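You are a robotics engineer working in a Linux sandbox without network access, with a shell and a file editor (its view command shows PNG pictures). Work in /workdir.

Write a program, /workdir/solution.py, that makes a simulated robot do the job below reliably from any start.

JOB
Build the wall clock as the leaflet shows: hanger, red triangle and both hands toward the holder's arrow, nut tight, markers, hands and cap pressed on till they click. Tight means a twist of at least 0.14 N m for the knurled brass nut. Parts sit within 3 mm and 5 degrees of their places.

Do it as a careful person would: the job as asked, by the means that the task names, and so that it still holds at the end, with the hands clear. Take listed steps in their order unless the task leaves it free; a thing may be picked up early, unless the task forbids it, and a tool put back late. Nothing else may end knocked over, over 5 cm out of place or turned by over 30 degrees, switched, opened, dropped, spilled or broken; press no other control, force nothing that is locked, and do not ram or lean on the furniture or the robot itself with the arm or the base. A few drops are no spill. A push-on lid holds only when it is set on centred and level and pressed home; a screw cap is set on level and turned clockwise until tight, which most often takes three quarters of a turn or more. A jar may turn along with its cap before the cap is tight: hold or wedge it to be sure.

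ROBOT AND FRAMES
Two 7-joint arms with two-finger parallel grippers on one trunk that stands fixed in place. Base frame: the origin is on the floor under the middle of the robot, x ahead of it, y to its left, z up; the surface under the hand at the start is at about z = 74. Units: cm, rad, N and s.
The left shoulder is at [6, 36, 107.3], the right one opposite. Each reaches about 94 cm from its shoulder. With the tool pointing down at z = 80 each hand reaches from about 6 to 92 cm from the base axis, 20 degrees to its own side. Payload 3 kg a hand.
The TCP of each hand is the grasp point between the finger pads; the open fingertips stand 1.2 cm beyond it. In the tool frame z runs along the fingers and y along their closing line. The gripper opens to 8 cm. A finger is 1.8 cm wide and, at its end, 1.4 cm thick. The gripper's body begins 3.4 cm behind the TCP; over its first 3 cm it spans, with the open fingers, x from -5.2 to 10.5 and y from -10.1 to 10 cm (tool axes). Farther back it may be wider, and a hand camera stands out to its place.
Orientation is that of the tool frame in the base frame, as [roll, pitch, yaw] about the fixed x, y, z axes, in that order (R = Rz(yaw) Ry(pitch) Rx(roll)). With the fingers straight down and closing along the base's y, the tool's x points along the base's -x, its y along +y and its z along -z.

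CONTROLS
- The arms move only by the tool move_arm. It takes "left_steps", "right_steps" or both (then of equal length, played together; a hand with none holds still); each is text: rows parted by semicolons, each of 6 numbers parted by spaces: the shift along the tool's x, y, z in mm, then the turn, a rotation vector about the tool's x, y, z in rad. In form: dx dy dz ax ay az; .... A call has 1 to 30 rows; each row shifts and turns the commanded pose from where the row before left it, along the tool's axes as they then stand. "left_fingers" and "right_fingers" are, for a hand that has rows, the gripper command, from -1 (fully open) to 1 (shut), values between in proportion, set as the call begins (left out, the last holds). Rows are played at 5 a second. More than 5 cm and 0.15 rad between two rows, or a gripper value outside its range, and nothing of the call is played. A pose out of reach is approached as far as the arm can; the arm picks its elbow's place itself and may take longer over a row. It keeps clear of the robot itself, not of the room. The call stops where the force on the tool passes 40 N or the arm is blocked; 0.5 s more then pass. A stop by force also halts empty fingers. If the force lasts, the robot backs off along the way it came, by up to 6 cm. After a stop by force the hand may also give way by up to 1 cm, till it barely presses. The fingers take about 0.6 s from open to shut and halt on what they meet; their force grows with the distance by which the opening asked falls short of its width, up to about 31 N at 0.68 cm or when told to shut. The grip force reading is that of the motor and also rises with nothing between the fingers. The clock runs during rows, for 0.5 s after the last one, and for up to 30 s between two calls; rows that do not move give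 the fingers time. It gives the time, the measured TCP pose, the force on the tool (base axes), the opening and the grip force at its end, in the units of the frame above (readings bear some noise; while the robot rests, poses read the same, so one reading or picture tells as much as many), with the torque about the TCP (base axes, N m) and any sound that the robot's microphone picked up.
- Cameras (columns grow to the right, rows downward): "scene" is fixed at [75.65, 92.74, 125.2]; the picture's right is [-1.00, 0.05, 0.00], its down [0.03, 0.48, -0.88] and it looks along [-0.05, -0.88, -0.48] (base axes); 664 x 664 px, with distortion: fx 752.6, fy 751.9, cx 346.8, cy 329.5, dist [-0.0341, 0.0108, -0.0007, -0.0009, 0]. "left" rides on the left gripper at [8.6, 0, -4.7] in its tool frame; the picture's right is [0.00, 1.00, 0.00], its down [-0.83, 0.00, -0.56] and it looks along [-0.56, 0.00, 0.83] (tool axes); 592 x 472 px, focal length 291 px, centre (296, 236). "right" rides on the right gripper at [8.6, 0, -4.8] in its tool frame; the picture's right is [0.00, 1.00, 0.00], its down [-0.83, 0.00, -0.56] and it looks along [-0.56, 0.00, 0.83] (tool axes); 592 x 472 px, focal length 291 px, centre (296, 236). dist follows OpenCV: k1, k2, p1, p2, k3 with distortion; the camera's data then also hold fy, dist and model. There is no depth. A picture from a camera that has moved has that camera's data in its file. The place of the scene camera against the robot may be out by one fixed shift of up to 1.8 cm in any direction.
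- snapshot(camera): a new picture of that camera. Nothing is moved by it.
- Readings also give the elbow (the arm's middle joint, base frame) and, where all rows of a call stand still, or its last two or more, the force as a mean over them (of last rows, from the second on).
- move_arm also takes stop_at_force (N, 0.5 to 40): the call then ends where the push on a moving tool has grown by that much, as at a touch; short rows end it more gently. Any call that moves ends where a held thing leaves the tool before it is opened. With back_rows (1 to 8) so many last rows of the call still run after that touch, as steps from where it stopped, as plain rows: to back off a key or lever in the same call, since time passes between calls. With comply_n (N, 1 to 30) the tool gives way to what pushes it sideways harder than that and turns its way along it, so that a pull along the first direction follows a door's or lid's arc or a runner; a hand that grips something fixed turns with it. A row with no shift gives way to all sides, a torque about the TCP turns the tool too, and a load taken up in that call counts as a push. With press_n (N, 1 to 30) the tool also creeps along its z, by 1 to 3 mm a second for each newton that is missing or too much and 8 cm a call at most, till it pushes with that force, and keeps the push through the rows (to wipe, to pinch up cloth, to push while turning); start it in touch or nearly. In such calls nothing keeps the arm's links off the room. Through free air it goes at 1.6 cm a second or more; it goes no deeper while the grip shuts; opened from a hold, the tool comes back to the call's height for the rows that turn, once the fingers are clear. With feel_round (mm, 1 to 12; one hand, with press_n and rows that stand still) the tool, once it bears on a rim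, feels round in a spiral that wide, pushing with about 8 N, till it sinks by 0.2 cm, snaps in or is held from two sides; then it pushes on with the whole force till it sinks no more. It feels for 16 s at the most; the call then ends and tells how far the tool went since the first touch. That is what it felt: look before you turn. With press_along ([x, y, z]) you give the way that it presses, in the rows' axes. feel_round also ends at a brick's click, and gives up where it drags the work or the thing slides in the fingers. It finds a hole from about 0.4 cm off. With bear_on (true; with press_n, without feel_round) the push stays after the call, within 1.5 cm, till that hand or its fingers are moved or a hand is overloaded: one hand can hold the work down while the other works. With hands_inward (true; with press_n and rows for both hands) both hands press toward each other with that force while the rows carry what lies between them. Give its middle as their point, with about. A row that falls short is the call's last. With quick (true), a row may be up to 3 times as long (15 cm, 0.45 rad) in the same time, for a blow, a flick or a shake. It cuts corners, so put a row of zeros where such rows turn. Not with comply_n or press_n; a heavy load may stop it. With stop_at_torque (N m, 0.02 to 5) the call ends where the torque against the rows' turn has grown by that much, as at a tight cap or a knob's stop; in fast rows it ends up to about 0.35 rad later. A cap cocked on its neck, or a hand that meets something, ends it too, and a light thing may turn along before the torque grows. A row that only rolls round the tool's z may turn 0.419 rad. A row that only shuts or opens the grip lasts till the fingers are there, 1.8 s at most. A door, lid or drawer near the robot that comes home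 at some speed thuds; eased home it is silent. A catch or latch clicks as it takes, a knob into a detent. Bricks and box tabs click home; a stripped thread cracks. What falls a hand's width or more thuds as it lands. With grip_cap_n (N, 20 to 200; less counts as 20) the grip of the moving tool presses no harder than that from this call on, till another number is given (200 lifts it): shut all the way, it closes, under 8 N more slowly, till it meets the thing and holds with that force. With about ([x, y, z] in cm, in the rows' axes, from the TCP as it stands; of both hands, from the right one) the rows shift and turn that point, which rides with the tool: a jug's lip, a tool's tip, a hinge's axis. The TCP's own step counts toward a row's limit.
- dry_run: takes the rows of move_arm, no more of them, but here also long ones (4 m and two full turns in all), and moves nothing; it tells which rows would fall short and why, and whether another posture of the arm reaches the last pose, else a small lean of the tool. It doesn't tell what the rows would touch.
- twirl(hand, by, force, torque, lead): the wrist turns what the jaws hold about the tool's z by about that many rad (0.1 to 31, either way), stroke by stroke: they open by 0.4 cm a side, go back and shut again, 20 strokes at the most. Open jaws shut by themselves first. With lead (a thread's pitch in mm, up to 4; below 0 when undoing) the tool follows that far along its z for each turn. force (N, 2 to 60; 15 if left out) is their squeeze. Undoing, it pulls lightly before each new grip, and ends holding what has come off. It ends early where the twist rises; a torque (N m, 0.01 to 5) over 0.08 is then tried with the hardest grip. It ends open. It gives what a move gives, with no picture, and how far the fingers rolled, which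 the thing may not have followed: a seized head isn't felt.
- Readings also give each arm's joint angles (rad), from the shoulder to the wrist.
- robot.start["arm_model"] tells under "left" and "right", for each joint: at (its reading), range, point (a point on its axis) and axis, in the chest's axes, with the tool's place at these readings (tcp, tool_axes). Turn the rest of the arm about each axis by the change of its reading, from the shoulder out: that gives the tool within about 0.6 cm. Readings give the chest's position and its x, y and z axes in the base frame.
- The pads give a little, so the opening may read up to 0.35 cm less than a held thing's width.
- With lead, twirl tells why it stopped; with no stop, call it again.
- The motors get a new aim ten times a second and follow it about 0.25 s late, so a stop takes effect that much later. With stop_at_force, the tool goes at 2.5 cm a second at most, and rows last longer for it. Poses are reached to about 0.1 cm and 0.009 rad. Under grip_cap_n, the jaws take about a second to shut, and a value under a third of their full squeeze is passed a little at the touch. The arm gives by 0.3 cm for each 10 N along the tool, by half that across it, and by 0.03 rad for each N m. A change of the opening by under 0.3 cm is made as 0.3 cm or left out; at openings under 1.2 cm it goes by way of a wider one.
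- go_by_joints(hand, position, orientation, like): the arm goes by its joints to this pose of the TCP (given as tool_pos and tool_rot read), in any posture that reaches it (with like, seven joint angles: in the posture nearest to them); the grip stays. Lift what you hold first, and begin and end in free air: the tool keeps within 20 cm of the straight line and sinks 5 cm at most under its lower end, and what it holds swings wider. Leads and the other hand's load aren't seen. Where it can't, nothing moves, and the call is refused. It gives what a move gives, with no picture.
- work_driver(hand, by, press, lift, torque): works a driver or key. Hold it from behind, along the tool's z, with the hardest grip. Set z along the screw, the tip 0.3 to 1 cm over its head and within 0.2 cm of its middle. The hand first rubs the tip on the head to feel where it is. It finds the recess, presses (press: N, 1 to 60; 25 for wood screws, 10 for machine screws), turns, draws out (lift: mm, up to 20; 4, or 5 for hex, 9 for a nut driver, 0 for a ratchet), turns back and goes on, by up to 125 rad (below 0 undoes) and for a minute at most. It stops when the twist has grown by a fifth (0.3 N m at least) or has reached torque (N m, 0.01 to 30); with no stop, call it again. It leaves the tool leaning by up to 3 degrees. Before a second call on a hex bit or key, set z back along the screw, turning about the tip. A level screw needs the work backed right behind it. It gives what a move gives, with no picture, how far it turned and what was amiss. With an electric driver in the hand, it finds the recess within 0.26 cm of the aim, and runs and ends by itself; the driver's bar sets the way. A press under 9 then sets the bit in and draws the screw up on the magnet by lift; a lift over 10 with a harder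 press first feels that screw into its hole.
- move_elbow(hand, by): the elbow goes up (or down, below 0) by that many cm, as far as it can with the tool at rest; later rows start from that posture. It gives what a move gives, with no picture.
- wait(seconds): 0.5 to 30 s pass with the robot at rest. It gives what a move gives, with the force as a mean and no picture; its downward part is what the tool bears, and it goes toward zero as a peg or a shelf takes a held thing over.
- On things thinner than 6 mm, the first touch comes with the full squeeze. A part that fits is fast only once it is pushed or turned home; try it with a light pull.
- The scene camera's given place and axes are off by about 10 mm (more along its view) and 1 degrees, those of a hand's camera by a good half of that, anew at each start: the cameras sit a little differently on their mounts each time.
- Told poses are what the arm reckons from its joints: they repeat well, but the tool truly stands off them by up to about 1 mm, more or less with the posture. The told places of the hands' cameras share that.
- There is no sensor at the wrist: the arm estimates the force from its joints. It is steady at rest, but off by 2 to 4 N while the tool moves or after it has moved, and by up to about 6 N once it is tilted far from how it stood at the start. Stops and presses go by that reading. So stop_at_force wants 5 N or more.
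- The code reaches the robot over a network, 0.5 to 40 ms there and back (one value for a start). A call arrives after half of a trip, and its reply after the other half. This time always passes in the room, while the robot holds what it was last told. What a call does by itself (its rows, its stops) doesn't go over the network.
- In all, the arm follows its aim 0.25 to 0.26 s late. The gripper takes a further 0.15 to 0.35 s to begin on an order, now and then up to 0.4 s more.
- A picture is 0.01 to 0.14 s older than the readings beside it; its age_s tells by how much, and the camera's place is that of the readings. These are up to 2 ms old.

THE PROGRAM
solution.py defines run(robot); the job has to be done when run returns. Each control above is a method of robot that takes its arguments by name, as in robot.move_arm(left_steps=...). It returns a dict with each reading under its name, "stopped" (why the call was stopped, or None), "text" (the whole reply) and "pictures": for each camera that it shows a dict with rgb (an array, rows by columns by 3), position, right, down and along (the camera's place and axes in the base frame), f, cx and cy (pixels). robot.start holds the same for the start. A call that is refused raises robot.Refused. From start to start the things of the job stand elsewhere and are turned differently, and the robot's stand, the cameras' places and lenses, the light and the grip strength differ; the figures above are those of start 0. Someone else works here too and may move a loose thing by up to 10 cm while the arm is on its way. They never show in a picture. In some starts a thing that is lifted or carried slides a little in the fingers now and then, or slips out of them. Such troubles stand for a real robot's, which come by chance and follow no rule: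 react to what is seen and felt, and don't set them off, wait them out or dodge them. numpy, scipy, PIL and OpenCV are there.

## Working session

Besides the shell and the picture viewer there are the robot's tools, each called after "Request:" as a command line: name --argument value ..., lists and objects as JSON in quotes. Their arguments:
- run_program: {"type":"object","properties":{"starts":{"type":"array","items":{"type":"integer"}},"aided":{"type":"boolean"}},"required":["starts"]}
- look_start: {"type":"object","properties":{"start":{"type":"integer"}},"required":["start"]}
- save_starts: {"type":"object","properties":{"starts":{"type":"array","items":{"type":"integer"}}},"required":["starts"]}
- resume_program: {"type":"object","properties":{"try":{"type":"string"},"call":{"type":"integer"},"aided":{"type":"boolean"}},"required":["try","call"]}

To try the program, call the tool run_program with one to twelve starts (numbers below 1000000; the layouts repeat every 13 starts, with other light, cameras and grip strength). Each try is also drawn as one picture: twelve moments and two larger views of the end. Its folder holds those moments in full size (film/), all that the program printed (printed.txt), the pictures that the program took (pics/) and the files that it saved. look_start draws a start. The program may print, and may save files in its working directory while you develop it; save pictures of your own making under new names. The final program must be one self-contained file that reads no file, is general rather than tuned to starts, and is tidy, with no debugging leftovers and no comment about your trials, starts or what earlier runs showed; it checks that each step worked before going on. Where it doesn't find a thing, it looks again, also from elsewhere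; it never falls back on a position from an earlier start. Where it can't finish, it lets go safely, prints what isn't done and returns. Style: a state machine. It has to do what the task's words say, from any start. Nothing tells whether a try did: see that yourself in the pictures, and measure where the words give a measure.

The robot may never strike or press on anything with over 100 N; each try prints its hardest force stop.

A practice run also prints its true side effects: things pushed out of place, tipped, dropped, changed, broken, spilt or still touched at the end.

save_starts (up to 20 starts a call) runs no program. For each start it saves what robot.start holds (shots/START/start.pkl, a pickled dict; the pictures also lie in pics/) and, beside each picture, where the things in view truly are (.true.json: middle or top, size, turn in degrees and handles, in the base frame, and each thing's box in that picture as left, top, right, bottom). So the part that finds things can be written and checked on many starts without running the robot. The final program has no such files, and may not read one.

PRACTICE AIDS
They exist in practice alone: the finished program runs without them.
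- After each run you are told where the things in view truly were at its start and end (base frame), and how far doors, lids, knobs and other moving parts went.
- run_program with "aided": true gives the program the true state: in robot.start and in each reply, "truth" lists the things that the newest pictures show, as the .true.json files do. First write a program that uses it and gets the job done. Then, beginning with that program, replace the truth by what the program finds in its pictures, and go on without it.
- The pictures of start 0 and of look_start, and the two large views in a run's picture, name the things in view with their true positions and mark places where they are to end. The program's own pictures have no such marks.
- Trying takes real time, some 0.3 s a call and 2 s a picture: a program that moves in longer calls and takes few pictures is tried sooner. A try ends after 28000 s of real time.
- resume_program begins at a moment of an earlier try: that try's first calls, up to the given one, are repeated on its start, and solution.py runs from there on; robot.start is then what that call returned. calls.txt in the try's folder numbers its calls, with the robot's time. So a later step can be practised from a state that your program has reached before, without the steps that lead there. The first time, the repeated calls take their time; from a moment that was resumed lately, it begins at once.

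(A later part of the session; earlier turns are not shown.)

```bash
cd /workdir; cat src/p6*.py src/p7*.py
```

```text
# ----------------------------------------------------------------------------------- the arms

FULL_GRIP, SOFT_GRIP = 200, 20
FULL_STRETCH = 70.7
STILL = np.zeros(6)


class Trouble(Exception):
    """A step did not go as meant; a fresh look may mend it."""


def tip_depth(lean):
    """How far the lowest point of the fingertips lies under the TCP."""
    return 0.5 * abs(np.sin(lean)) + 0.8 * np.cos(lean) + 0.4


def hand_balls(hand, opening):
    """Balls (x, y, z, radius) that cover a hand with a margin; the first eight are its fingertips."""
    finger = [(x, y, 0.8, 0.44) for x in (-0.5, 0.5) for y in (0.4, 1.0)]
    finger += [(x, 0.7, z, 0.7) for x in (-0.25, 0.25) for z in (0, -1)] + [(0, 1.5, -2.3, 1.25)]
    balls = [(x, side * (y + opening / 2), z, radius) for x, y, z, radius in finger for side in (1, -1)]
    balls += [(x, y, -4.45, 1.4) for x in (-1.6, 1.6) for y in np.arange(-9, 9.1, 1.5)]
    balls += [(-5.0, y, -4.7, 0.8) for y in np.arange(-4.2, 4.3, 1.05)]
    balls += [(x, y, z, 0.9) for x, z in ((9.5, -5.2), (7.8, -6.2), (10.9, -7.2)) for y in (-1.5, 0, 1.5)]
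    balls = np.array(balls)
    balls[:, :3] = balls[:, :3] @ hand_axes(*hand[3:]).T + hand[:3]
    return balls


def rows_between(start, end, count):
    """Rows for move_arm that lead a hand evenly from one pose to another."""
    rows, axes = [], hand_axes(*start[3:])
    for pose in np.linspace(start, end, count + 1)[1:]:
        after = hand_axes(*pose[3:])
        rows.append(np.r_[10 * (end - start)[:3] @ axes / count, Rotation.from_matrix(axes.T @ after).as_rotvec()])
        axes = after
    return rows


def as_text(rows):
    return "; ".join(" ".join(f"{x:.5f}" for x in row) for row in rows)


class Link:
    """The robot, its latest readings, and the sounds heard since they were last cleared."""

    def __init__(self, robot):
        self.robot, self.reply, self.sounds = robot, robot.start, ""

    def play(self, rows, **options):
        """Plays rows for some arms together; returns why they were stopped, if they were."""
        for k in range(0, max(map(len, rows.values())), 30):
            steps = {f"{arm.side}_steps": as_text(own[k:k + 30]) for arm, own in rows.items()}
            self.reply = self.robot.move_arm(**steps, **options)
            self.sounds += f" {self.reply.get('heard') or ''}"
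            if self.reply["stopped"]:
                return self.reply["stopped"]
        return None

    def follow(self, paths, step=4.5, swing=0.13, rest=1, **options):
        """Leads some arms together from where they are through lists of poses."""
        rows = {arm: [] for arm in paths}
        now = {arm: arm.pose for arm in paths}
        for poses in zip(*paths.values()):
            ways = np.array([pose - now[arm] for arm, pose in zip(paths, poses)])
            count = int(max(np.linalg.norm(ways[:, :3], axis=1).max() / step,
                            np.linalg.norm(ways[:, 3:], axis=1).max() / swing)) + 1
            for arm, pose in zip(paths, poses):
                rows[arm] += rows_between(now[arm], pose, count)
                now[arm] = pose
        return self.play({arm: own + [STILL] * rest for arm, own in rows.items()}, **options)

    def clicked(self):
        return "snap" in self.sounds or "click" in self.sounds


class Arm:
    """One arm with its camera."""

    def __init__(self, link, side):
        self.link, self.side = link, side
        self.sign = 1 if side == "left" else -1
        self.shift = -74.0 * UP           # from its readings to the frame that both arms share
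        self.shoulder = np.array([6.0, 36.0 * self.sign, 107.3]) + self.shift
        self.other = None
        self.white, self.mount = None, np.zeros(6)
        self.cramped = False

    def reading(self, name):
        return np.array(self.link.reply[f"{self.side}_{name}"], float)

    @property
    def pose(self):
        place = self.reading("tool_pos") + self.shift
        azimuth, lean, roll = attitude(Rotation.from_euler("xyz", self.reading("tool_rot")).as_matrix())
        wound = self.outward(place) + self.sign * (np.pi + self.reading("joint angles")[6])
        return np.r_[place, wound + wrap(azimuth - wound), lean, roll]

    @property
    def opening(self):
        return float(self.reading("opening"))

    @property
    def squeezes(self):
        return self.reading("grasp_force") > 1.2

    @property
    def load(self):
        """The upward force on the tool."""
        return self.reading("wrist_force")[2]

    @property
    def down(self):
        """Which way is down, in the tool's axes."""
        return (-UP @ hand_axes(*self.pose[3:])).tolist()

    # reach

    def outward(self, place):
        return bearing(place[:3] - self.shoulder)

    def wound(self, pose):
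        """The same pose, with its azimuth counted within the wrist's range."""
        middle = self.outward(pose) + self.sign * 2.36
        return np.r_[pose[:3], middle + wrap(pose[3] - middle), pose[4:]]

    def stretch(self, pose):
        """How far the wrist joint lies from the shoulder."""
        along = hand_axes(*pose[3:])[:, 2]
        back = self.shoulder - (pose[:3] - 20.7 * along)
        return np.hypot(np.sqrt(back @ back - (back @ along) ** 2) - 8.8, back @ along)

    def reaches(self, pose):
        forearm = (0.9 * heading(self.outward(pose)) - 0.42 * UP) @ hand_axes(*pose[3:])
        turn = pose[3] - self.outward(pose)
        wrist = turn + wrap(bearing(forearm) - turn) - self.sign * 2.36
        return abs(wrist) <= 2.8 and self.stretch(pose) <= FULL_STRETCH

    def drawn_in(self, pose):
        """A pose, moved toward the shoulder by as much as it is out of reach."""
        return moved(pose, -1.1 * max(0, self.stretch(pose) - FULL_STRETCH) * heading(self.outward(pose)))

    def route(self, start, goal, step, swing=0.12):
        """Poses from a start to a goal, all within reach."""
        count = int(max(np.linalg.norm((goal - start)[:3]) / step, np.linalg.norm((goal - start)[3:]) / swing)) + 1
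        return np.array([start, *map(self.drawn_in, np.linspace(start, goal, count + 1)[1:-1]), goal])

    def could_go(self, *poses):
        """Asks the robot whether the arm can go on through some poses."""
        self.alone().unbend(poses[0])
        rows, now = [], self.pose
        for pose in poses:
            way = self.route(now, pose, 15, 0.6)
            rows += [rows_between(start, end, 1)[0] for start, end in zip(way, way[1:])]
            now = pose
        reply = self.link.robot.dry_run(**{f"{self.side}_steps": as_text(rows[:30])})
        return f"{self.side} hand would fall short" not in reply

    # motions

    def fingers(self, opening):
        return {} if opening is None else {f"{self.side}_fingers": 1 - min(opening, 8.0) / 4}

    def go(self, *poses, opening=None, **options):
        """Moves through free air."""
        stopped = self.link.follow({self: poses}, **self.fingers(opening), **options)
        if stopped:
            raise Trouble(f"the {self.side} arm was stopped: {stopped}")
        if np.linalg.norm((self.pose - poses[-1])[:3]) > 1.5:
            self.cramped = True
            raise Trouble(f"the {self.side} arm fell short")

    def travel(self, goal, above=10.5, rest=2, **options):
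        """Moves up till the whole hand is above a height, across, and down."""
        self.unbend(goal)
        way = self.route(self.pose, goal, 4.0)
        for pose in way:
            balls = hand_balls(pose, 0)
            pose[2] += max(0, above - (balls[:, 2] - balls[:, 3]).min())
        self.go(*way, goal, rest=rest, **options)

    def rise(self, by):
        self.go(moved(self.pose, up=by), step=1.5)

    def approach(self, goal, step=0.4):
        """Moves gently to where nothing should be in the way."""
        self.go(goal, step=step, stop_at_force=12)

    def sink(self, depth, force=6):
        """Moves straight down; returns whether something was in the way."""
        return bool(self.link.follow({self: [moved(self.pose, up=-depth)]}, step=0.12, stop_at_force=force))

    def nudge(self, down):
        """Shifts the commanded pose down, whatever the hand bears on."""
        now = self.pose
        return self.link.play({self: rows_between(now, moved(now, up=-down), 1) + [STILL] * 2})

    def press(self, idle, limit):
        """Bears down harder and harder till something clicks."""
        for down in [0.4] + [0.16] * 10:
            if self.link.clicked() or self.load - idle > limit or self.nudge(down):
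                break
        return self.link.clicked()

    def ease(self, idle):
        """Backs off till the hand hardly presses."""
        for _ in range(4):
            if self.load - idle > 4:
                self.nudge(-0.035 * (self.load - idle))

    def feel(self, width, force):
        """Feels round, in a spiral of that width, for the hole under what is held."""
        self.link.play({self: [STILL] * 3}, press_n=force, feel_round=10 * width, press_along=self.down)

    def twist(self, angle, step, **options):
        """Rolls the hand round its fingers; clockwise from above where they point down."""
        count = int(abs(angle) / step + 0.999)
        if abs(angle) > 0.02:
            self.link.play({self: [np.r_[np.zeros(5), angle / count]] * count + [STILL] * 2}, **options)

    def grip(self, force=FULL_GRIP, opening=0.0):
        self.link.play({self: [STILL] * 8}, grip_cap_n=force, **self.fingers(opening))

    def open(self, opening):
        self.link.play({self: [STILL] * 4}, **self.fingers(opening))

    def withdraw(self):
        """Lets go and backs out along the fingers."""
        if self.squeezes and self.opening > 0.3:
            self.open(self.opening + 1.2)
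        now = self.pose
        if now[2] < 12:
            back = moved(now, -3.5 * hand_axes(*now[3:])[:, 2])
            self.go(back, moved(back, up=4), step=1.5)

    def unbend(self, goal):
        """Goes by its joints to above a goal.  Rows would leave it twisted, or twist it near its shoulder."""
        joints = self.reading("joint angles")
        if self.cramped or not self.squeezes and (joints[1] < 0.1 or abs(joints[2]) > 1.0):
            if self.pose[2] < 17:
                with suppress(Trouble):
                    self.rise(19 - self.pose[2])
            if self.pose[2] < 12:
                raise Trouble(f"the {self.side} arm can't rise")
            goal = self.drawn_in(moved(goal, up=max(0, 19 - goal[2])))
            outward = self.outward(goal)
            with suppress(self.link.robot.Refused):
                self.link.reply = self.link.robot.go_by_joints(
                    hand=self.side, position=(goal[:3] - self.shift).tolist(),
                    orientation=Rotation.from_matrix(hand_axes(*goal[3:])).as_euler("xyz").tolist(),
                    like=[-self.sign * outward, 0.3, 0, 1.8, 0, 1.1, self.sign * (goal[3] - outward) - np.pi])
                self.cramped = False

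    def park(self):
        now, place = self.pose, np.array([59.0, 66.0 * self.sign, 24.0])
        if gap(now, place) > 2:
            pose = hand_pose(place, now[3])
            self.travel(pose if self.reaches(pose) else hand_pose(place, self.outward(place)), above=18)

    def alone(self):
        """Has the other arm make room."""
        self.other.park()
        return self

    # seeing

    def viewpoint(self, target, distance, azimuth, lean=0.6, roll=0.0, aside=0.0):
        """The pose that shows a target from a distance; with a lean of 0.6 it looks straight down."""
        sight = rotation(0, aside, 0) @ CAMERA_AXES[:, 2]
        return self.drawn_in(hand_pose(target, azimuth, lean, CAMERA + distance * sight, roll))

    def look(self):
        picture = self.link.robot.snapshot(camera=self.side)["pictures"][self.side]
        if self.white is None:
            self.white = table_colour(picture["rgb"])
        return View(picture, self.shift, self.pose, self.opening, self.white, self.mount)


class Hold:
    """A part in a hand: its place and axes in the tool frame."""

    def __init__(self, arm, part, width, hand, pose):
        self.arm, self.part, self.width = arm, part, width
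        self.update(hand, pose)
        self.place[1] = 0.0

    def update(self, hand, pose):
        axes = hand_axes(*hand[3:])
        self.place, self.axes = (pose[:3] - hand[:3]) @ axes, axes.T @ thing_axes(pose)

    def pose_at(self, hand):
        axes = hand_axes(*hand[3:])
        return thing_pose(hand[:3] + axes @ self.place, axes @ self.axes)

    @property
    def pose(self):
        return self.pose_at(self.arm.pose)

    @property
    def firm(self):
        return self.arm.squeezes and -0.5 < self.arm.opening - self.width < 0.2

    @property
    def lean(self):
        """The hand's lean at which the part is upright."""
        return np.arctan2(self.axes[0, 2], -self.axes[2, 2])

    def hand_for(self, seat, azimuth):
        """The hand's pose that sets the part on a seat; a part with a blade decides the azimuth."""
        if self.part.blade:
            azimuth = seat[5] - bearing(hand_axes(0, self.lean) @ self.axes[:, 0])
        return self.arm.wound(hand_pose(seat, azimuth, self.lean, self.place))

    def check(self):
        if not self.firm:
            raise Trouble(f"the {self.part.name} is not in the fingers")

    def look(self, view):
        """Measures the part in the fingers, where it may have slid."""
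        self.check()
        pose, support = measure([view], self.part, self.pose)
        if support < 0.35:
            raise Trouble(f"the {self.part.name} can't be made out in the fingers")
        self.update(view.hand, pose)

    def sag(self, by):
        """Notes that the part hangs lower than was thought; in the picture it stays where it is."""
        ray = self.place - CAMERA
        self.place = self.place + ray * by / (self.arm.down @ ray)

    def release(self):
        self.arm.open(self.width + 0.9)


class Cradle:
    """The open fingers of both hands as ramps under the dial's rim, their cameras facing its middle."""

    OPENINGS = {"left": 8.0, "right": 1.3}
    LEAN = 0.55
    NOTCH, RAMP = (0.72, 0, -0.8), (0.88, 0, -0.1)        # behind the pads, and on them

    def __init__(self, arms, middle, line, lean=LEAN, touch=NOTCH):
        self.arms = arms
        self.touch = touch                # where the rim lies on the fingers
        self.middle = middle[:3]          # of the face of a dial that lies as meant
        self.line = line                  # from the right hand to the left one
        self.lean = lean                  # of the right hand, which reaches farther when it leans more
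        self.seesaw = 0.0                 # how much higher the left hand stands

    def pose(self, arm, slack=0.0, up=0.0):
        away = np.sqrt(DIAL_RADIUS ** 2 - (self.OPENINGS[arm.side] / 2) ** 2) - 0.1 + slack
        rim = self.middle + (up - DIAL_THICK) * UP + arm.sign * (away * heading(self.line) + self.seesaw * UP)
        azimuth, lean = (self.line + np.pi, self.LEAN) if arm.side == "left" else (self.line, self.lean)
< truncated lines 354-454 >
...evel((x, y, z), yaw), np.c_[outline, 0 * ring[:, 0]]) for z in (max(bottom, floor), top)])


def beyond(a, b):
    """The signed distance from a corner, given those from its two sides."""
    return np.hypot(np.maximum(a, 0), np.maximum(b, 0)) + np.minimum(np.maximum(a, b), 0)


class Bench:
    """The poses of the things as they were last seen."""

    def __init__(self):
        self.holder = self.stand = self.dial = None
        self.movement = None              # once it is in its pocket
        self.dial_on = False
        self.trays = {}
        self.stock = {}                   # by kind, the parts that wait to be picked
        self.fitted = []                  # (part, hole) of what is on the dial

    @property
    def filled(self):
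        return [hole for _, hole in self.fitted if hole is not None]

    def seat(self, part, hole=None):
        """Where a part is to end."""
        if self.dial_on:
            place = on(self.dial, np.zeros(3) if hole is None else HOLES[hole]) + (part.seat - DIAL_SEAT) * UP
            return level(place, self.holder[5] + wrap(self.dial[5] - self.holder[5]) / 2)
        foot = on(self.holder, POCKET) if self.movement is None else self.movement[:3]
        return level(foot + (part.seat - POCKET_FLOOR) * UP, self.holder[5])

    def dial_turn(self):
        """The turn that the dial still needs.  The nut will take up the pocket's play clockwise."""
        return wrap(self.holder[5] - 0.6 * POCKET_PLAY - self.dial[5])

    def room(self, without=None):
        pocket = level(on(self.holder, POCKET), self.holder[5])
        solids = [prism(self.holder, HOLDER_SIZE, 0, -HOLDER_TOP), prism(moved(pocket, up=-POCKET_FLOOR), CLAMPS, 0.25),
                  *(pillar(place - POCKET_FLOOR * UP, 0.5, 0.5) for place in on(self.holder, SCREWS)),
                  prism(pocket, (POCKET_WIDTH,) * 2, POCKET_WALL - POCKET_FLOOR),
                  *(pillar(place, 0.65, POST_TOP - POCKET_FLOOR) for place in on(self.holder, POSTS))]
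        if self.dial is not None:
            solids += [pillar(self.dial, DIAL_RADIUS, 0, -DIAL_THICK), pillar(self.stand, STAND_RADIUS, -DIAL_THICK, -DIAL_STAND)]
        for tray, pose in self.trays.items():
            solids += [prism(pose, tray.size, 0, -tray.top)]
            solids += [prism(level(on(pose, bar), pose[5]), BAR, 0, -bar[2]) for bar in tray.bars]
        parts = [(part, pose) for part, poses in self.stock.items() for pose in poses if pose is not without]
        parts += [(part, self.seat(part, hole)) for part, hole in self.fitted]
        parts += [] if self.movement is None else [(MOVEMENT, self.movement)]
        return Room(solids + [solid for part, pose in parts for solid in part_solids(part, pose)])

    def sight(self, view):
        """Measures the topmost of holder, movement and dial, and returns whether it is seen in place."""
        if self.dial_on:
            name, shape, z, spread = "dial", dial_shape(self.filled), DIAL_SEAT, (0.3, 0.3, 0.1, 0.003, 0.003, 0.05)
        elif self.movement is not None:
            name, shape, z, spread = "movement", IN_POCKET, POCKET_FLOOR, (0.3, 0.3, 0.01, 0, 0, 0.05)
        else:
            name, shape, z, spread = "holder", HOLDER, HOLDER_TOP, (0.1, 0.1, 0.05, 0, 0, 0)
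        before = getattr(self, name)
        pose, support = fit([view], shape, level((*before[:2], z), before[5]), spread, ROUGH)
        if support > 0.45:
            setattr(self, name, pose)
        return support > 0.45

    def take_stock(self, view, tray):
        """Notes where a tray and its parts are, and returns whether it is seen."""
        found = find_stock(view, tray, view.middle(tray.top), 30)
        if found is not None:
            self.trays[tray] = found[0]
            self.stock.update(found[1])
        return found is not None

    def strays(self, views, part, place, radius, fine=False):
        """How a part may lie loose near a place: (pose, score) for each ground and tilt, the likeliest first."""
        room, found = self.room(), {}
        rings = [on(self.dial, HOLES[k] + circle(1.25 if k in GOLD_HOLES else 0.7)) for k in range(12)]
        extent = 2.0 if part in (HOUR, MINUTE) and not fine else None
        for floor in room.floors(place, radius):
            blind = [view.without([*room.bodies(floor), *rings]) for view in views]
            for pose, score in rank(blind, part, resting_poses(part, np.r_[place[:2], floor], fine), radius, extent):
                kind = (round(pose[2], 1), round(tilt_of(pose), 1))
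                if kind not in found and score > 0.1 and floor in room.floors(pose, part.extent):
                    found[kind] = (pose, score)
        return sorted(found.values(), key=lambda stray: -stray[1])

    def suspects(self, view, part, spot):
        """The places round a spot where a part seems to lie, the likeliest first."""
        tiles = [spot + (x, y, 0) for x, y in product((-9, -3, 3, 9), repeat=2)]
        found = [stray for tile in tiles for stray in self.strays([view], part, tile, 3.3)[:1]]
        places = [pose for pose, score in sorted(found, key=lambda stray: -stray[1]) if score > 0.2]
        return [place for k, place in enumerate(places) if all(gap(place, other) > 1.5 for other in places[:k])]


# ----------------------------------------------------------------------------------- planning

SPINS = np.arange(-12, 12) * np.pi / 12
PART_LEAN = 0.35                          # shows the held part and its seat well
SEAT_LEANS = (-0.25, 1.25)
TABLE_LEANS = np.linspace(-0.55, 0.84, 9)
SPARE_PLACES = [np.array([x, y, 0.0]) for x in range(60, 83, 3) for y in range(-42, 49, 3)]
SEATED_LINES = np.radians([62, 69])       # of the cradle at the holder: in reach, clear of its posts


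@dataclass
class Grasp:
    hold: Hold
    pose: np.ndarray                      # the part's
    hand: np.ndarray
    way: np.ndarray                       # from there to where the hand comes from and leaves
    opening: float
    grazing: bool                         # the fingertips go down to the ground


def pinches(part, pose):
    """Ways to take a part between the pads: cost, the hand's pose, and the width there."""
    if tilt_of(pose) > 0.25 and not part.blade:
        pose = np.r_[pose[:5], bearing(pose[3:5]) - np.pi / 2]
    axes, upright = thing_axes(pose), tilt_of(pose) < 0.25 or part.body
    waist = part.height / 2 + (part.height / 2 - 0.45 * min(part.bite, part.height)) * np.sign(axes[2, 2] + 0.5)
    for spin in SPINS if abs(axes[2, 2]) > 0.9 else np.arange(-36, 36) * np.pi / 36:
        for lean in PART_LEAN + np.arange(-45, 45) * 0.07:
            own = axes @ hand_axes(spin, lean)
            over_blade = part.blade and abs(np.sin(spin)) > 0.2
            if own[2, 2] > -0.35 or abs(own[2, 1]) > 0.45 or over_blade and abs(lean) > 1.0:
                continue
            if upright and abs(lean) < 0.65 or over_blade or part.body:
                place = on(pose, (part.height - part.bite + tip_depth(lean)) * UP)
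            else:
                place = on(pose, waist * UP) - 0.55 * own[:, 2]
            if (on(pose, (part.blade, 0, 0)) - place) @ own[:, 2] < -2.9:      # it would meet the gripper's body
                continue
            cost = abs(lean - PART_LEAN * (not part.body)) + 2 * abs(own[2, 1])
            cost += 0.1 * abs(abs(spin) - np.pi / 4) * (part.blade and part.clicks)
            yield cost, np.r_[place, attitude(own)], 2 * part.radius
    if abs(axes[2, 2]) < 0.3:             # on its side it can also be taken end to end
        middle = on(pose, (part.height - part.pin) / 2 * UP)
        for azimuth in bearing(axes[:, 2]) + np.array([-1, 1]) * np.pi / 2:
            for lean in TABLE_LEANS:
                yield 4 + abs(lean), hand_pose(middle, azimuth, lean, (0, 0, 0.55)), part.height + part.pin


def grasps(room, arms, part, pose, enough=np.inf):
    """The pinches that an arm reaches and that touch nothing else, the best first."""
    found = []
    for cost, hand, width in pinches(part, pose):
        own = hand_axes(*hand[3:])
        for extra, slack, way in ((0, 1.3, 2 * UP), (0.2, 0.6, 2 * UP), (0.5, 0.6, -4 * own[:, 2])):
            balls = hand_balls(hand, width + slack)
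            lift = max(0, 1e-3 - room.clearance(balls[:8]))
            grazing = bool(room.clearance(balls[:8] - [0, 0, 0.15, 0]) < 0)
            passing = np.vstack([balls + np.r_[shift + lift * UP, 0] for shift in (0, way / 2, way, way + 3 * UP)])
            if lift < 0.55 and room.clearance(passing) >= 0:
                for arm in arms:
                    wound = arm.wound(moved(hand, up=lift))
                    if arm.reaches(wound) and arm.reaches(moved(wound, way, up=3)):
                        grasp = Grasp(Hold(arm, part, width, wound, pose), pose, wound, way, width + slack, grazing)
                        twist = arm.sign * (wound[3] - arm.outward(wound)) - np.pi / 2 * bool(part.body)
                        found.append((cost + extra + lift + 0.03 * abs(twist) + 0.1 * arms.index(arm), grasp))
                break
        if len(found) >= enough:
            break
    return [grasp for _, grasp in sorted(found, key=lambda choice: choice[0])]


def placements(room, hold, seats):
    """The holes, and poses of the hand, that would set a held part on."""
    arm, part = hold.arm, hold.part
    if SEAT_LEANS[0] < hold.lean < SEAT_LEANS[1] and abs(hold.axes[1, 2]) < 0.3:
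        for turn, (hole, seat) in product(sorted(SPINS, key=abs)[:1 if part.blade else None], seats.items()):
            hand = hold.hand_for(moved(seat, up=part.sink[1]), arm.outward(seat) + turn)
            if arm.reaches(hand) and room.clearance(hand_balls(hand, hold.width + 0.9)) >= 0:
                yield hole, hand


def choose_grasp(room, arms, part, pose, seats, tried):
    """A grasp that leads to a seat or, failing that, one with which the part can be laid down better, if any."""
    def failures(grasp):
        return sum(gap(hand, grasp.hand) < 1 and abs(wrap(hand[3] - grasp.hand[3])) < 0.6 for hand in tried)

    choices = sorted(grasps(room, arms, part, pose), key=lambda grasp: failures(grasp) // 2)
    direct = ((grasp, hand) for grasp in choices for _, hand in islice(placements(room, grasp.hold, seats), 1))
    for grasp, hand in islice(direct, 12):
        if grasp.hold.arm.could_go(moved(grasp.hand, up=8), grasp.hand, moved(hand, up=4), hand):
            return grasp
    for grasp in choices[:24]:
        if grasp.hold.arm.could_go(moved(grasp.hand, up=8), grasp.hand):
            return grasp
    return None


def choose_drag(room, arms, part, pose):
    """For a part that can't be pinched: an arm, its pose with the shut fingers on the part, and a shift into the open."""
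    hull = on(pose, part.hull)
    body = hull[part.hull[:, 0] < part.radius + 0.1]
    top, floor = body[body[:, 2] > body[:, 2].max() - 0.1].mean(0), hull[:, 2].min()
    walls, options = room.tops > floor + 0.15, []
    for length, way in product((2.0, 4.0, 7.0), SPINS[::2]):
        shift = length * heading(way)
        spaces = [room.aside(hull + share * shift)[:, walls].min() for share in np.linspace(0, 1, 9)]
        ground = room.tops[(room.aside(np.array([top + shift]))[0] < -1) & ~walls].max()
        if min(spaces) > min(spaces[0], 0) - 0.05 and ground > floor - 0.15:
            pinchable = bool(grasps(room, arms, part, moved(pose, shift), 1))
            options.append((min(room.aside(body + shift)[:, walls].min(), 3) - 0.1 * length + 5 * pinchable, shift))
    for _, shift in sorted(options, key=lambda option: -option[0]):
        for lean, turn, arm in product((0, 0.3, 0.55, 0.8), sorted(SPINS[::2], key=abs), arms):
            hand = arm.wound(hand_pose(top + 0.4 * UP, arm.outward(top) + turn, lean, (-0.5 * bool(lean), 0, 0.8)))
            stations = [moved(hand, share * shift, up) for share in (0, 0.5, 1) for up in (0.05, 1.5, 4)]
            if all(arm.reaches(at) and room.clearance(hand_balls(at, 0)) >= 0 for at in stations) \
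                    and arm.could_go(stations[2], hand, stations[6]):
                return arm, hand, shift
    raise Trouble(f"the {part.name} can't be reached")


def resting_place(room, hold):
    """The hand's pose that lays a held part on free table, as upright as may be."""
    arm, now, options = hold.arm, hold.arm.pose, []
    free = [place for place in SPARE_PLACES if room.headroom(np.array([[*place, hold.part.extent + 4]]), 0) < hold.part.extent + 4.1]
    for lean, roll in product([*TABLE_LEANS, np.clip(hold.lean, *TABLE_LEANS[[0, -1]])], (0, -0.35, 0.35)):
        axes = hand_axes(0, lean, roll) @ hold.axes
        low = (hold.part.hull @ axes[2]).min()
        for place, turn in product(free, SPINS[::4]):
            cost = 3 * np.arccos(np.clip(axes[2, 2], -1, 1)) + abs(roll) + 0.1 * abs(turn)
            cost += 0.01 * gap(place, now) + 0.05 * max(0, gap(place, arm.shoulder) - 66)
            options.append((cost, place - low * UP, now[3] + turn, lean, roll))
    for _, place, azimuth, lean, roll in sorted(options, key=lambda option: option[0]):
        hand = arm.wound(hand_pose(place, azimuth, lean, hold.place, roll))
        balls = hand_balls(hand, hold.width + 1.3)
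        lift = max(0, 1e-3 - room.clearance(balls[:8]))
        if lift < 0.35 and room.clearance(balls + [0, 0, lift, 0]) >= 0 and arm.reaches(hand) \
                and arm.could_go(moved(hand, up=4), hand):
            return moved(hand, up=lift)
    raise Trouble(f"there is no place to lay the {hold.part.name} down")


def low_route(room, hold, goal):
    """A way that carries a held part low, so that it would not fall far."""
    way = hold.arm.route(hold.arm.pose, goal, 1.8)
    heights = []
    for hand in way:
        pose, extent = hold.pose_at(hand), hold.part.extent + 0.5
        low = on(pose, hold.part.hull)[:, 2].min()
        balls = np.vstack([hand_balls(hand, hold.width), [*pose[:2], low + extent, extent]])
        heights.append(hand[2] + max(room.headroom(balls, 1.0), 3.0 - low))
    way[:, 2] = maximum_filter1d(heights, 3)
    way[-1, 2] = max(way[-1, 2], goal[2])
    return [*way, goal]


def dial_grasp(arms, dial, turn):
    """How far to push the dial toward the right hand first, and the cradle that takes it there."""
    toward = -heading(arms[1].outward(dial))
    for push in np.r_[0, np.arange(0.6, 6.7, 0.2)]:
        for lean in (Cradle.LEAN, 0.62, 0.7, 0.76, 0.82, 0.87):
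            cradles = [Cradle(arms, dial[:3] + push * toward, line, lean) for line in np.arange(0.5, bearing(-toward) + 0.6, 0.02)]
            cradles = [cradle for cradle in cradles
                       if all(arm.stretch(cradle.pose(arm, up=up)) <= FULL_STRETCH for arm in arms for up in (0, 3))]
            if cradles:
                return push * toward, min(cradles, key=lambda cradle: abs(cradle.line + turn - SEATED_LINES.mean()))
    raise Trouble("the dial is out of reach")
```

```bash
cd /workdir; cat src/p8*.py | head -420
```

```text
# -------------------------------------------------------------------------- the state machine

# Views of the holder for calibration: azimuth from the arm's own, distance, lean, roll, aside.
CALIBRATION_VIEWS = {
    "left": [(-0.3, 22, 0.35, 0.3, 0), (0, 24, 0.8, 0, -0.2), (0, 20, 0.4, 0, 0), (0, 28, 0.1, 0, 0),
             (0.8, 22, 0.3, 0, 0), (1.6, 22, 0.5, 0, 0), (1.6, 25, 0.1, -0.2, 0), (2.4, 24, 0, 0.2, 0),
             (3.14, 22, -0.2, 0, 0), (3.14, 28, 0, 0, 0)],
    "right": [(0.3, 22, 0.45, -0.3, 0), (0, 24, 0.8, 0, -0.2), (0, 20, 0.4, 0, 0), (0, 28, 0.4, 0, 0),
              (-0.8, 22, 0.4, 0.2, 0), (-1.6, 25, 0.1, 0.3, 0), (-2.4, 26, -0.2, 0.2, 0),
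              (-3.14, 25, -0.35, 0, 0), (-3.14, 28, -0.2, 0, 0)]}
OVERVIEWS = {"left": [(64, 34), (70, 46), (70, 22)], "right": [(66, -10), (68, -24), (62, 2)]}
RASTER = [np.array([x, y, 0.0]) for y in (4, -18, 26, -40, 48) for x in (62, 82)]
# Offsets toward the hand's camera and across; a slide along its line of sight is hard to see.
PECKS = [(0, 0), (0, 0), (0.13, 0), (-0.13, 0), (0.26, 0), (-0.26, 0), (0, 0.1), (0, -0.1), (0.39, 0), (-0.39, 0)]
NUT_STROKE, FREE_THREAD = 4.3, 28.0
PATIENCE = 15                             # troubles that one step may have


class State(Enum):
    """Each state is the method of Job with that name; it returns the state that follows."""
    CALIBRATE = "calibrate"
    SURVEY = "survey"
    FIND_PART = "find_part"
    PICK_PART = "pick_part"
    CARRY_PART = "carry_part"
    FIT_PART = "fit_part"
    CHECK_PART = "check_part"
    CHECK_MOVEMENT = "check_movement"
    LAY_DOWN = "lay_down"
    DRAG_PART = "drag_part"
    PRESS_MARKERS = "press_markers"
    LIFT_DIAL = "lift_dial"
    SEAT_DIAL = "seat_dial"
    PUT_BACK_DIAL = "put_back_dial"
    CHECK_DIAL = "check_dial"
    TURN_DIAL = "turn_dial"
    RUN_DOWN_NUT = "run_down_nut"
    TIGHTEN_NUT = "tighten_nut"
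    INSPECT = "inspect"
    RECOVER = "recover"
    NEXT_STEP = "next_step"
    DONE = "done"


@dataclass
class Step:
    """A step of the leaflet, the state that takes it up, and what is known while it lasts."""
    name: str
    state: State
    part: Part = None
    troubles: int = 0
    hints: tuple = ()                     # where its part was last seen, the latest first
    tried: tuple = ()                     # the hand's poses in the grasps so far
    askew: np.ndarray = None              # the part's pose where it sits badly on its seat
    holes: list = None                    # that the part may go to
    hole: int = None                      # that it is going to
    azimuth: float = 0.0                  # of the hand that sets it on
    clicked: bool = False


def leaflet():
    def put(part):
        return [Step(part.name, State.FIND_PART, part) for _ in part.holes]

    return [Step("finding the holder", State.CALIBRATE), Step("finding the parts", State.SURVEY),
            *put(MOVEMENT), *put(SPACER), Step("dial", State.LIFT_DIAL),
            *put(WASHER), *put(NUT), Step("running the nut down", State.RUN_DOWN_NUT),
            Step("aligning the dial", State.CHECK_DIAL), Step("tightening the nut", State.TIGHTEN_NUT),
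            *put(GOLD), Step("pressing the gold markers", State.PRESS_MARKERS),
            *put(WHITE), Step("pressing the white markers", State.PRESS_MARKERS),
            *put(HOUR), *put(MINUTE), *put(CAP), Step("last inspection", State.INSPECT)]


class Job:
    def __init__(self, robot):
        self.link = Link(robot)
        self.arms = self.left, self.right = Arm(self.link, "left"), Arm(self.link, "right")
        self.left.other, self.right.other = self.right, self.left
        self.bench = Bench()
        self.steps = leaflet()
        self.stale = True                 # the stock has to be looked at anew
        self.grasp = None                 # the latest that was planned
        self.hold = None                  # of the part in a hand
        self.cradle = self.first_cradle = None        # while the dial is carried, and as it was lifted
        self.unpressed = []               # (marker, hole) of those that have not clicked yet
        self.nut_turned = 0.0

    @property
    def step(self):
        return self.steps[0]

    def run(self, state=State.CALIBRATE):
        troubles = (Trouble, self.link.robot.Refused)
        while state is not State.DONE:
            try:
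                state = getattr(self, state.value)()
            except troubles as trouble:
                print(f"{self.step.name}: {trouble}")
                self.step.troubles += 1
                state = State.RECOVER if self.step.troubles <= PATIENCE + 3 else State.DONE
        for arm in self.arms:
            with suppress(*troubles):
                arm.withdraw()
                arm.park()
        print("not done: " + ", ".join(step.name for step in self.steps) if self.steps else "the clock is built")

    def next_step(self):
        self.steps.pop(0)
        return self.step.state if self.steps else State.DONE

    def again(self):
        return self.step.state if self.step.troubles <= PATIENCE else State.DONE

    def recover(self):
        """Gets the hands safe after trouble, and decides where to go on."""
        step, hold = self.step, self.hold
        self.stale = True
        if self.cradle is not None:
            return State.SEAT_DIAL if step.troubles % 3 and step.troubles <= PATIENCE else State.PUT_BACK_DIAL
        if hold is not None and hold.firm:
            hold.arm.rise(1.5)
            return State.CARRY_PART if step.troubles % 3 and step.troubles <= PATIENCE else State.LAY_DOWN
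        if hold is not None:
            step.hints, self.hold = (hold.pose, *step.hints[:1]), None
            if step.holes and step.troubles <= PATIENCE and gap(hold.pose, self.bench.seat(step.part, step.hole)) < 1.5:
                hold.arm.rise(4)
                return State.CHECK_MOVEMENT if step.part is MOVEMENT else State.CHECK_PART
        for arm in self.arms:
            with suppress(Trouble):
                arm.withdraw()
        return self.again()

    # ------------------------------------------------------------------------------- looking

    def overviews(self, arm):
        """Views from high above the table, each from another place."""
        for x, y in OVERVIEWS[arm.side]:
            arm.alone().travel(arm.viewpoint((x, y, 0), 44, 0), opening=8)
            yield arm.look()

    def search(self, arm, finder, top):
        """Looks for a thing with a top of that height till finder(view, near, radius) sees it."""
        sightings = (finder(view, view.middle(top), 30) for view in self.overviews(arm))
        return next((pose for pose in sightings if pose is not None), None)

    def views_of(self, arm, place, distance, slant=None):
        """A view of a place from above, and one at a slant, along an azimuth or against it."""
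        room, outward = self.bench.room(), arm.outward(place)
        turn = 0.9 * arm.sign + (0 if slant is None else wrap(slant - outward - 0.9 * arm.sign, np.pi))
        for azimuth, lean in ((outward, 0.6), (outward + turn, 0.0)):
            pose = arm.viewpoint(place, distance, azimuth, lean)
            pose = pose if arm.reaches(pose) else arm.viewpoint(place, distance, azimuth + np.pi * arm.sign, lean)
            arm.alone().travel(moved(pose, up=max(0, room.headroom(hand_balls(pose, 8), 2))), opening=8)
            yield arm.look()

    def calibrate(self):
        """Finds the holder with each arm, and from it how the arm's camera sits."""
        for arm in self.arms:
            holder = self.search(arm, find_holder, HOLDER_TOP)
            if holder is None:
                raise Trouble("the holder is not in sight")
            mount, holder[2], views = np.r_[0, 0, holder[2] - HOLDER_TOP, 0, 0, 0], HOLDER_TOP, []
            for k, (azimuth, distance, *slant) in enumerate(CALIBRATION_VIEWS[arm.side]):
                arm.travel(arm.viewpoint(holder, distance, arm.outward(holder) + azimuth, *slant),
                           opening=(8, 5.5, 3, 1.5)[k % 4], rest=4)
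                views.append(arm.look())
            mount, holder, support = calibrate(views, holder, mount + arm.mount)
            if support < 0.7:
                raise Trouble(f"the {arm.side} camera could not be calibrated")
            if arm is self.left:
                self.bench.holder = level((*holder[:2], HOLDER_TOP), holder[5])
            arm.mount, arm.shift = mount, arm.shift + (self.bench.holder - holder)[:3]
        return State.NEXT_STEP

    def survey(self):
        for tray in (BOARD, BLOCK):
            if tray not in self.bench.trays:
                self.survey_trays(tray)
        return State.NEXT_STEP

    def survey_dial(self):
        dial, bench = self.search(self.left, find_dial, DIAL_STAND), self.bench
        if dial is None:
            raise Trouble("the dial is not in sight on its stand")
        bench.stand = dial if bench.dial is None else moved(bench.stand, (dial - bench.dial)[:3])
        bench.dial = dial

    def survey_movement(self):
        self.survey_dial()
        self.bench.stock[MOVEMENT] = []
        pose = self.search(self.left, find_movement, 0)
        pose = None if pose is None else self.examine(self.left, MOVEMENT, pose)
        self.bench.stock[MOVEMENT] = [] if pose is None else [pose]

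    def survey_trays(self, wanted):
        for view in self.overviews(self.right):
            if wanted in [tray for tray in (BOARD, BLOCK) if self.bench.take_stock(view, tray)]:
                return
        raise Trouble(f"the {wanted.name} is not in sight")

    def search_stray(self, part):
        """Looks for a part that is not in its place: first where it was last seen, then all over."""
        trays = [pose for tray, pose in self.bench.trays.items() if tray is part.tray]
        for k, spot in enumerate([*self.step.hints, *trays, *RASTER]):
            spot = np.r_[spot[:2], 0]
            arm = min(self.arms, key=lambda arm: gap(arm.shoulder, spot))
            for view in islice(self.views_of(arm, spot - 3 * heading(arm.outward(spot)), 26), 1 if k else 2):
                for suspect in self.bench.suspects(view, part, spot)[:3]:
                    pose = self.examine(arm, part, suspect)
                    if pose is not None:
                        return pose
        self.step.troubles += 3
        raise Trouble(f"the {part.name} is nowhere in sight")

    def examine(self, arm, part, place):
        """The pose of a loose part near a place, if a close look shows one."""
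        across = bearing(thing_axes(place)[:, 0]) + np.pi / 2 if part in (HOUR, MINUTE) else None
        views, best, merit = list(self.views_of(arm, place, 14 + 1.5 * part.extent, across)), None, 0.0
        for pose, score in self.bench.strays(views, part, place, 1.5, fine=True)[:4]:
            pose = face_hanger(views, pose) if part is MOVEMENT else pose
            if pose is not None and score > 0.25:
                pose, support = measure(views, part, pose)
                score = scan(views, part, [pose], 0)[1]
                if support > 0.6 and score > 0.3 and support + score > merit:
                    best, merit = pose, support + score + 0.08
        return best

    # ---------------------------------------------------------------- the parts that are pinched

    def seats(self):
        return {hole: self.bench.seat(self.step.part, hole) for hole in self.step.holes}

    def find_part(self):
        step, part, bench = self.step, self.step.part, self.bench
        pose, step.askew = step.askew, None
        step.holes = [hole for hole in part.holes if hole not in bench.filled]
        if pose is None and (self.stale or part not in bench.stock):
            if part is MOVEMENT:
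                self.survey_movement()
            else:
                self.survey_trays(part.tray)
            self.stale = False
        if pose is None and len(bench.stock[part]) >= len(step.holes):
            pose, step.holes = bench.stock[part][0], step.holes[:1]
        elif pose is None:
            pose = self.search_stray(part)
        step.hole, step.clicked = step.holes[0], False
        step.hints = (pose, *step.hints[:1])
        arms = self.arms if part is MOVEMENT else self.arms[::-1]
        self.grasp = choose_grasp(bench.room(without=pose), arms, part, pose, self.seats(), step.tried)
        if self.grasp is None:
            return State.DRAG_PART
        step.tried += (self.grasp.hand,)
        return State.PICK_PART

    def drag_part(self):
        """Draws a part into the open under a fingertip."""
        step, pose = self.step, self.step.hints[0]
        arm, hand, shift = choose_drag(self.bench.room(without=pose), self.arms, step.part, pose)
        arm.travel(moved(hand, up=1.5), opening=0, grip_cap_n=SOFT_GRIP)
        arm.sink(1.8, 5)
        self.link.follow({arm: [moved(arm.pose, shift)]}, step=0.25, press_n=5, press_along=arm.down)
        arm.rise(4)
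        arm.open(2)
        step.hints, step.troubles, self.stale = (moved(pose, shift), pose), step.troubles + 1, True
        return self.again()

    def pick_part(self):
        grasp, part, arm = self.grasp, self.step.part, self.grasp.hold.arm
        arm.alone().travel(moved(grasp.hand, grasp.way, up=3), opening=grasp.opening)
        views, spread = [arm.look()], (0.2, 0.2, 0.03, 0, 0, 0.1 * bool(part.blade))
        pose, support = fit(views, part.shape, grasp.pose, spread)
        if support < 0.7:
            pose, score = scan(views, part, [grasp.pose], 1.0)
            if score < 0.2 or gap(pose, grasp.pose) > 0.7:
                raise Trouble(f"the {part.name} is no longer where it was")
        arm.go(moved(grasp.hand, grasp.way + (pose - grasp.pose)[:3]), step=1.5, rest=2)
        views.append(arm.look())
        pose, support = fit(views, part.shape, pose, spread)
        if support < 0.5:
            raise Trouble(f"the {part.name} is no longer where it was")
        hand = moved(grasp.hand, (pose - grasp.pose)[:3])
        arm.approach(moved(hand, up=0.4 * grasp.grazing))
        if grasp.grazing and arm.sink(0.8 if part is WASHER else 0.4, 5) and part is not WASHER:
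            arm.nudge(-0.1)
        arm.grip(opening=grasp.hold.width - 0.38 if part is SPACER else 0)      # rubber has to stay round
        self.hold = Hold(arm, part, grasp.hold.width, arm.pose, pose)
        self.bench.stock[part] = [other for other in self.bench.stock[part] if other is not grasp.pose]
        self.hold.check()
        arm.go(moved(arm.pose, grasp.way), step=1)
        self.hold.check()
        return State.CARRY_PART

    def aim(self, height, aside=(0, 0)):
        """The hand's pose that holds the part at a height above its seat."""
        seat = self.bench.seat(self.step.part, self.step.hole)
        hand = self.hold.hand_for(moved(seat, up=height), self.step.azimuth)
        return moved(hand, rotation(0, 0, hand[3]) @ (*aside, 0))

    def take_aim(self, height, aside=(0, 0)):
        """Measures the held part and its seat in one picture, and lines them up."""
        hold, lean = self.hold, self.hold.lean
        view = hold.arm.look()
        hold.look(view)
        self.bench.sight(view)
        if abs(hold.lean - lean) > 0.2:
            raise Trouble(f"the {hold.part.name} has turned in the fingers")
        hold.arm.go(self.aim(height, aside), step=0.8, rest=2)

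    def above_seat(self):
        self.hold.check()
        return self.hold.pose[2] - self.bench.seat(self.step.part, self.step.hole)[2]

    def carry_part(self):
        step, hold, room = self.step, self.hold, self.bench.room()
        for hole, hand in islice(placements(room, hold, self.seats()), 6):
            if hold.arm.could_go(moved(hand, up=4), hand):
                step.hole, step.azimuth = hole, hand[3]
                hold.arm.go(*low_route(room, hold, self.aim(step.part.entry + 2)), step=2.5, rest=2)
                for height in (0.5, 0.25):
                    self.take_aim(step.part.entry + height)
                return State.FIT_PART
        return State.LAY_DOWN

    def fit_part(self):
        """Lowers the part.  Where it catches, one with a bore feels round; another is tried beside the spot."""
        step, part, hold, arm = self.step, self.step.part, self.hold, self.hold.arm
        idle, self.link.sounds = arm.load, ""
        goal, enough = part.sink
        bored = not (part.pin or part.body)
        for k, aside in enumerate(PECKS[:4] if bored else PECKS):
            if k and bored:
                arm.feel(0.25, 8)
            elif k:
                hold.sag(np.clip(self.above_seat() - part.entry, 0, 0.5))
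                arm.rise(0.4)
                self.take_aim(self.above_seat() - 0.1, aside)
            if self.above_seat() >= enough:
                arm.sink(self.above_seat() - goal)
            if self.above_seat() < max(enough, goal + 0.2):
                break
        else:
            raise Trouble(f"the {part.name} does not go on")
        if part.clicks and part.blade and not self.link.clicked():
            hold.look(arm.look())
            if abs(wrap(hold.pose[5] - self.bench.seat(part)[5])) > 0.04:
                raise Trouble(f"the {part.name} has turned in the fingers")
        if part.clicks:
            arm.press(idle, 26)
        step.clicked = self.link.clicked()
        arm.ease(idle)
        hold.release()
        self.hold = None
        arm.rise(part.entry + 2.5)
        return State.CHECK_MOVEMENT if part is MOVEMENT else State.CHECK_PART

    def check_part(self):
        step, part, bench, arm = self.step, self.step.part, self.bench, self.grasp.hold.arm
        view = arm.look()
        bench.sight(view)
        pose = find_on_seat([view], part, bench.seat(part, step.hole))
        if pose is None:
            views = list(self.views_of(arm, bench.seat(part, step.hole), 17))
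            bench.sight(views[0])
            pose = find_on_seat(views, part, bench.seat(part, step.hole), anyhow=True)
        seat = bench.seat(part, step.hole)
        if pose is None:
            step.hints = (seat, *step.hints[:1])
            raise Trouble(f"the {part.name} is not on its seat")
        if not step.clicked and (part.clicks or pose[2] - seat[2] > part.resting + 0.45 or tilt_of(pose) > 0.2):
            step.askew = pose
            raise Trouble(f"the {part.name} is not down on its seat")
        if part.blade and abs(wrap(pose[5] - bench.holder[5])) > np.radians(5):
            print(f"not done: the {part.name} has clicked on askew")
        if bench.dial_on:
            bench.fitted.append((part, step.hole))
        if part.pin and not step.clicked:
            self.unpressed.append((part, step.hole))
        return State.NEXT_STEP

    def check_movement(self):
        seat = self.bench.seat(MOVEMENT)
        views = list(self.views_of(self.grasp.hold.arm, seat, 21))
        pose, support = fit(views, IN_POCKET, seat, (0.3, 0.3, 0.3, 0.05, 0.05, 0.1), ROUGH)
        if support < 0.5 or gap(pose, seat) > 0.3 or pose[2] > seat[2] + 0.3 or tilt_of(pose) > 0.06:
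            self.step.hints = (seat, *self.step.hints[:1])
            raise Trouble("the movement is not down in its pocket")
        self.bench.movement = level((*pose[:2], POCKET_FLOOR), pose[5])
        return State.NEXT_STEP

    def lay_down(self):
        """Lays the held part on the table, to take it anew."""
        hold, room = self.hold, self.bench.room()
        hand = resting_place(room, hold)
        hold.arm.go(*low_route(room, hold, moved(hand, up=1.5)), step=2.5, rest=2)
        hold.arm.sink(1.55)
        self.step.hints = (hold.pose, *self.step.hints[:1])
        hold.release()
        self.hold = None
        hold.arm.rise(4)
        self.step.troubles += 1
        return self.again()

    def press_markers(self):
        """Presses the markers home with a fingertip, each till it clicks."""
        arm, bench = self.left.alone(), self.bench
        arm.travel(arm.viewpoint(bench.dial, 20, arm.outward(bench.dial), 0.35), opening=0, grip_cap_n=FULL_GRIP)
        if not bench.sight(arm.look()):
            raise Trouble("the dial is not on its seat")
        while self.unpressed:
            part, hole = self.unpressed[0]
            seat = bench.seat(part, hole)
            touch = hand_pose(seat[:3] + (part.height + tip_depth(0)) * UP, arm.outward(seat))
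            arm.travel(moved(touch, up=1.2), above=9.3)
            idle, self.link.sounds = arm.load, ""
            arm.sink(1.9, 8)
            if abs(arm.pose[2] - touch[2]) > 0.45:
                bench.fitted.remove(self.unpressed.pop(0))
                self.step.troubles += 1
                self.steps.insert(0, Step(part.name, State.FIND_PART, part, hints=(seat,)))
```

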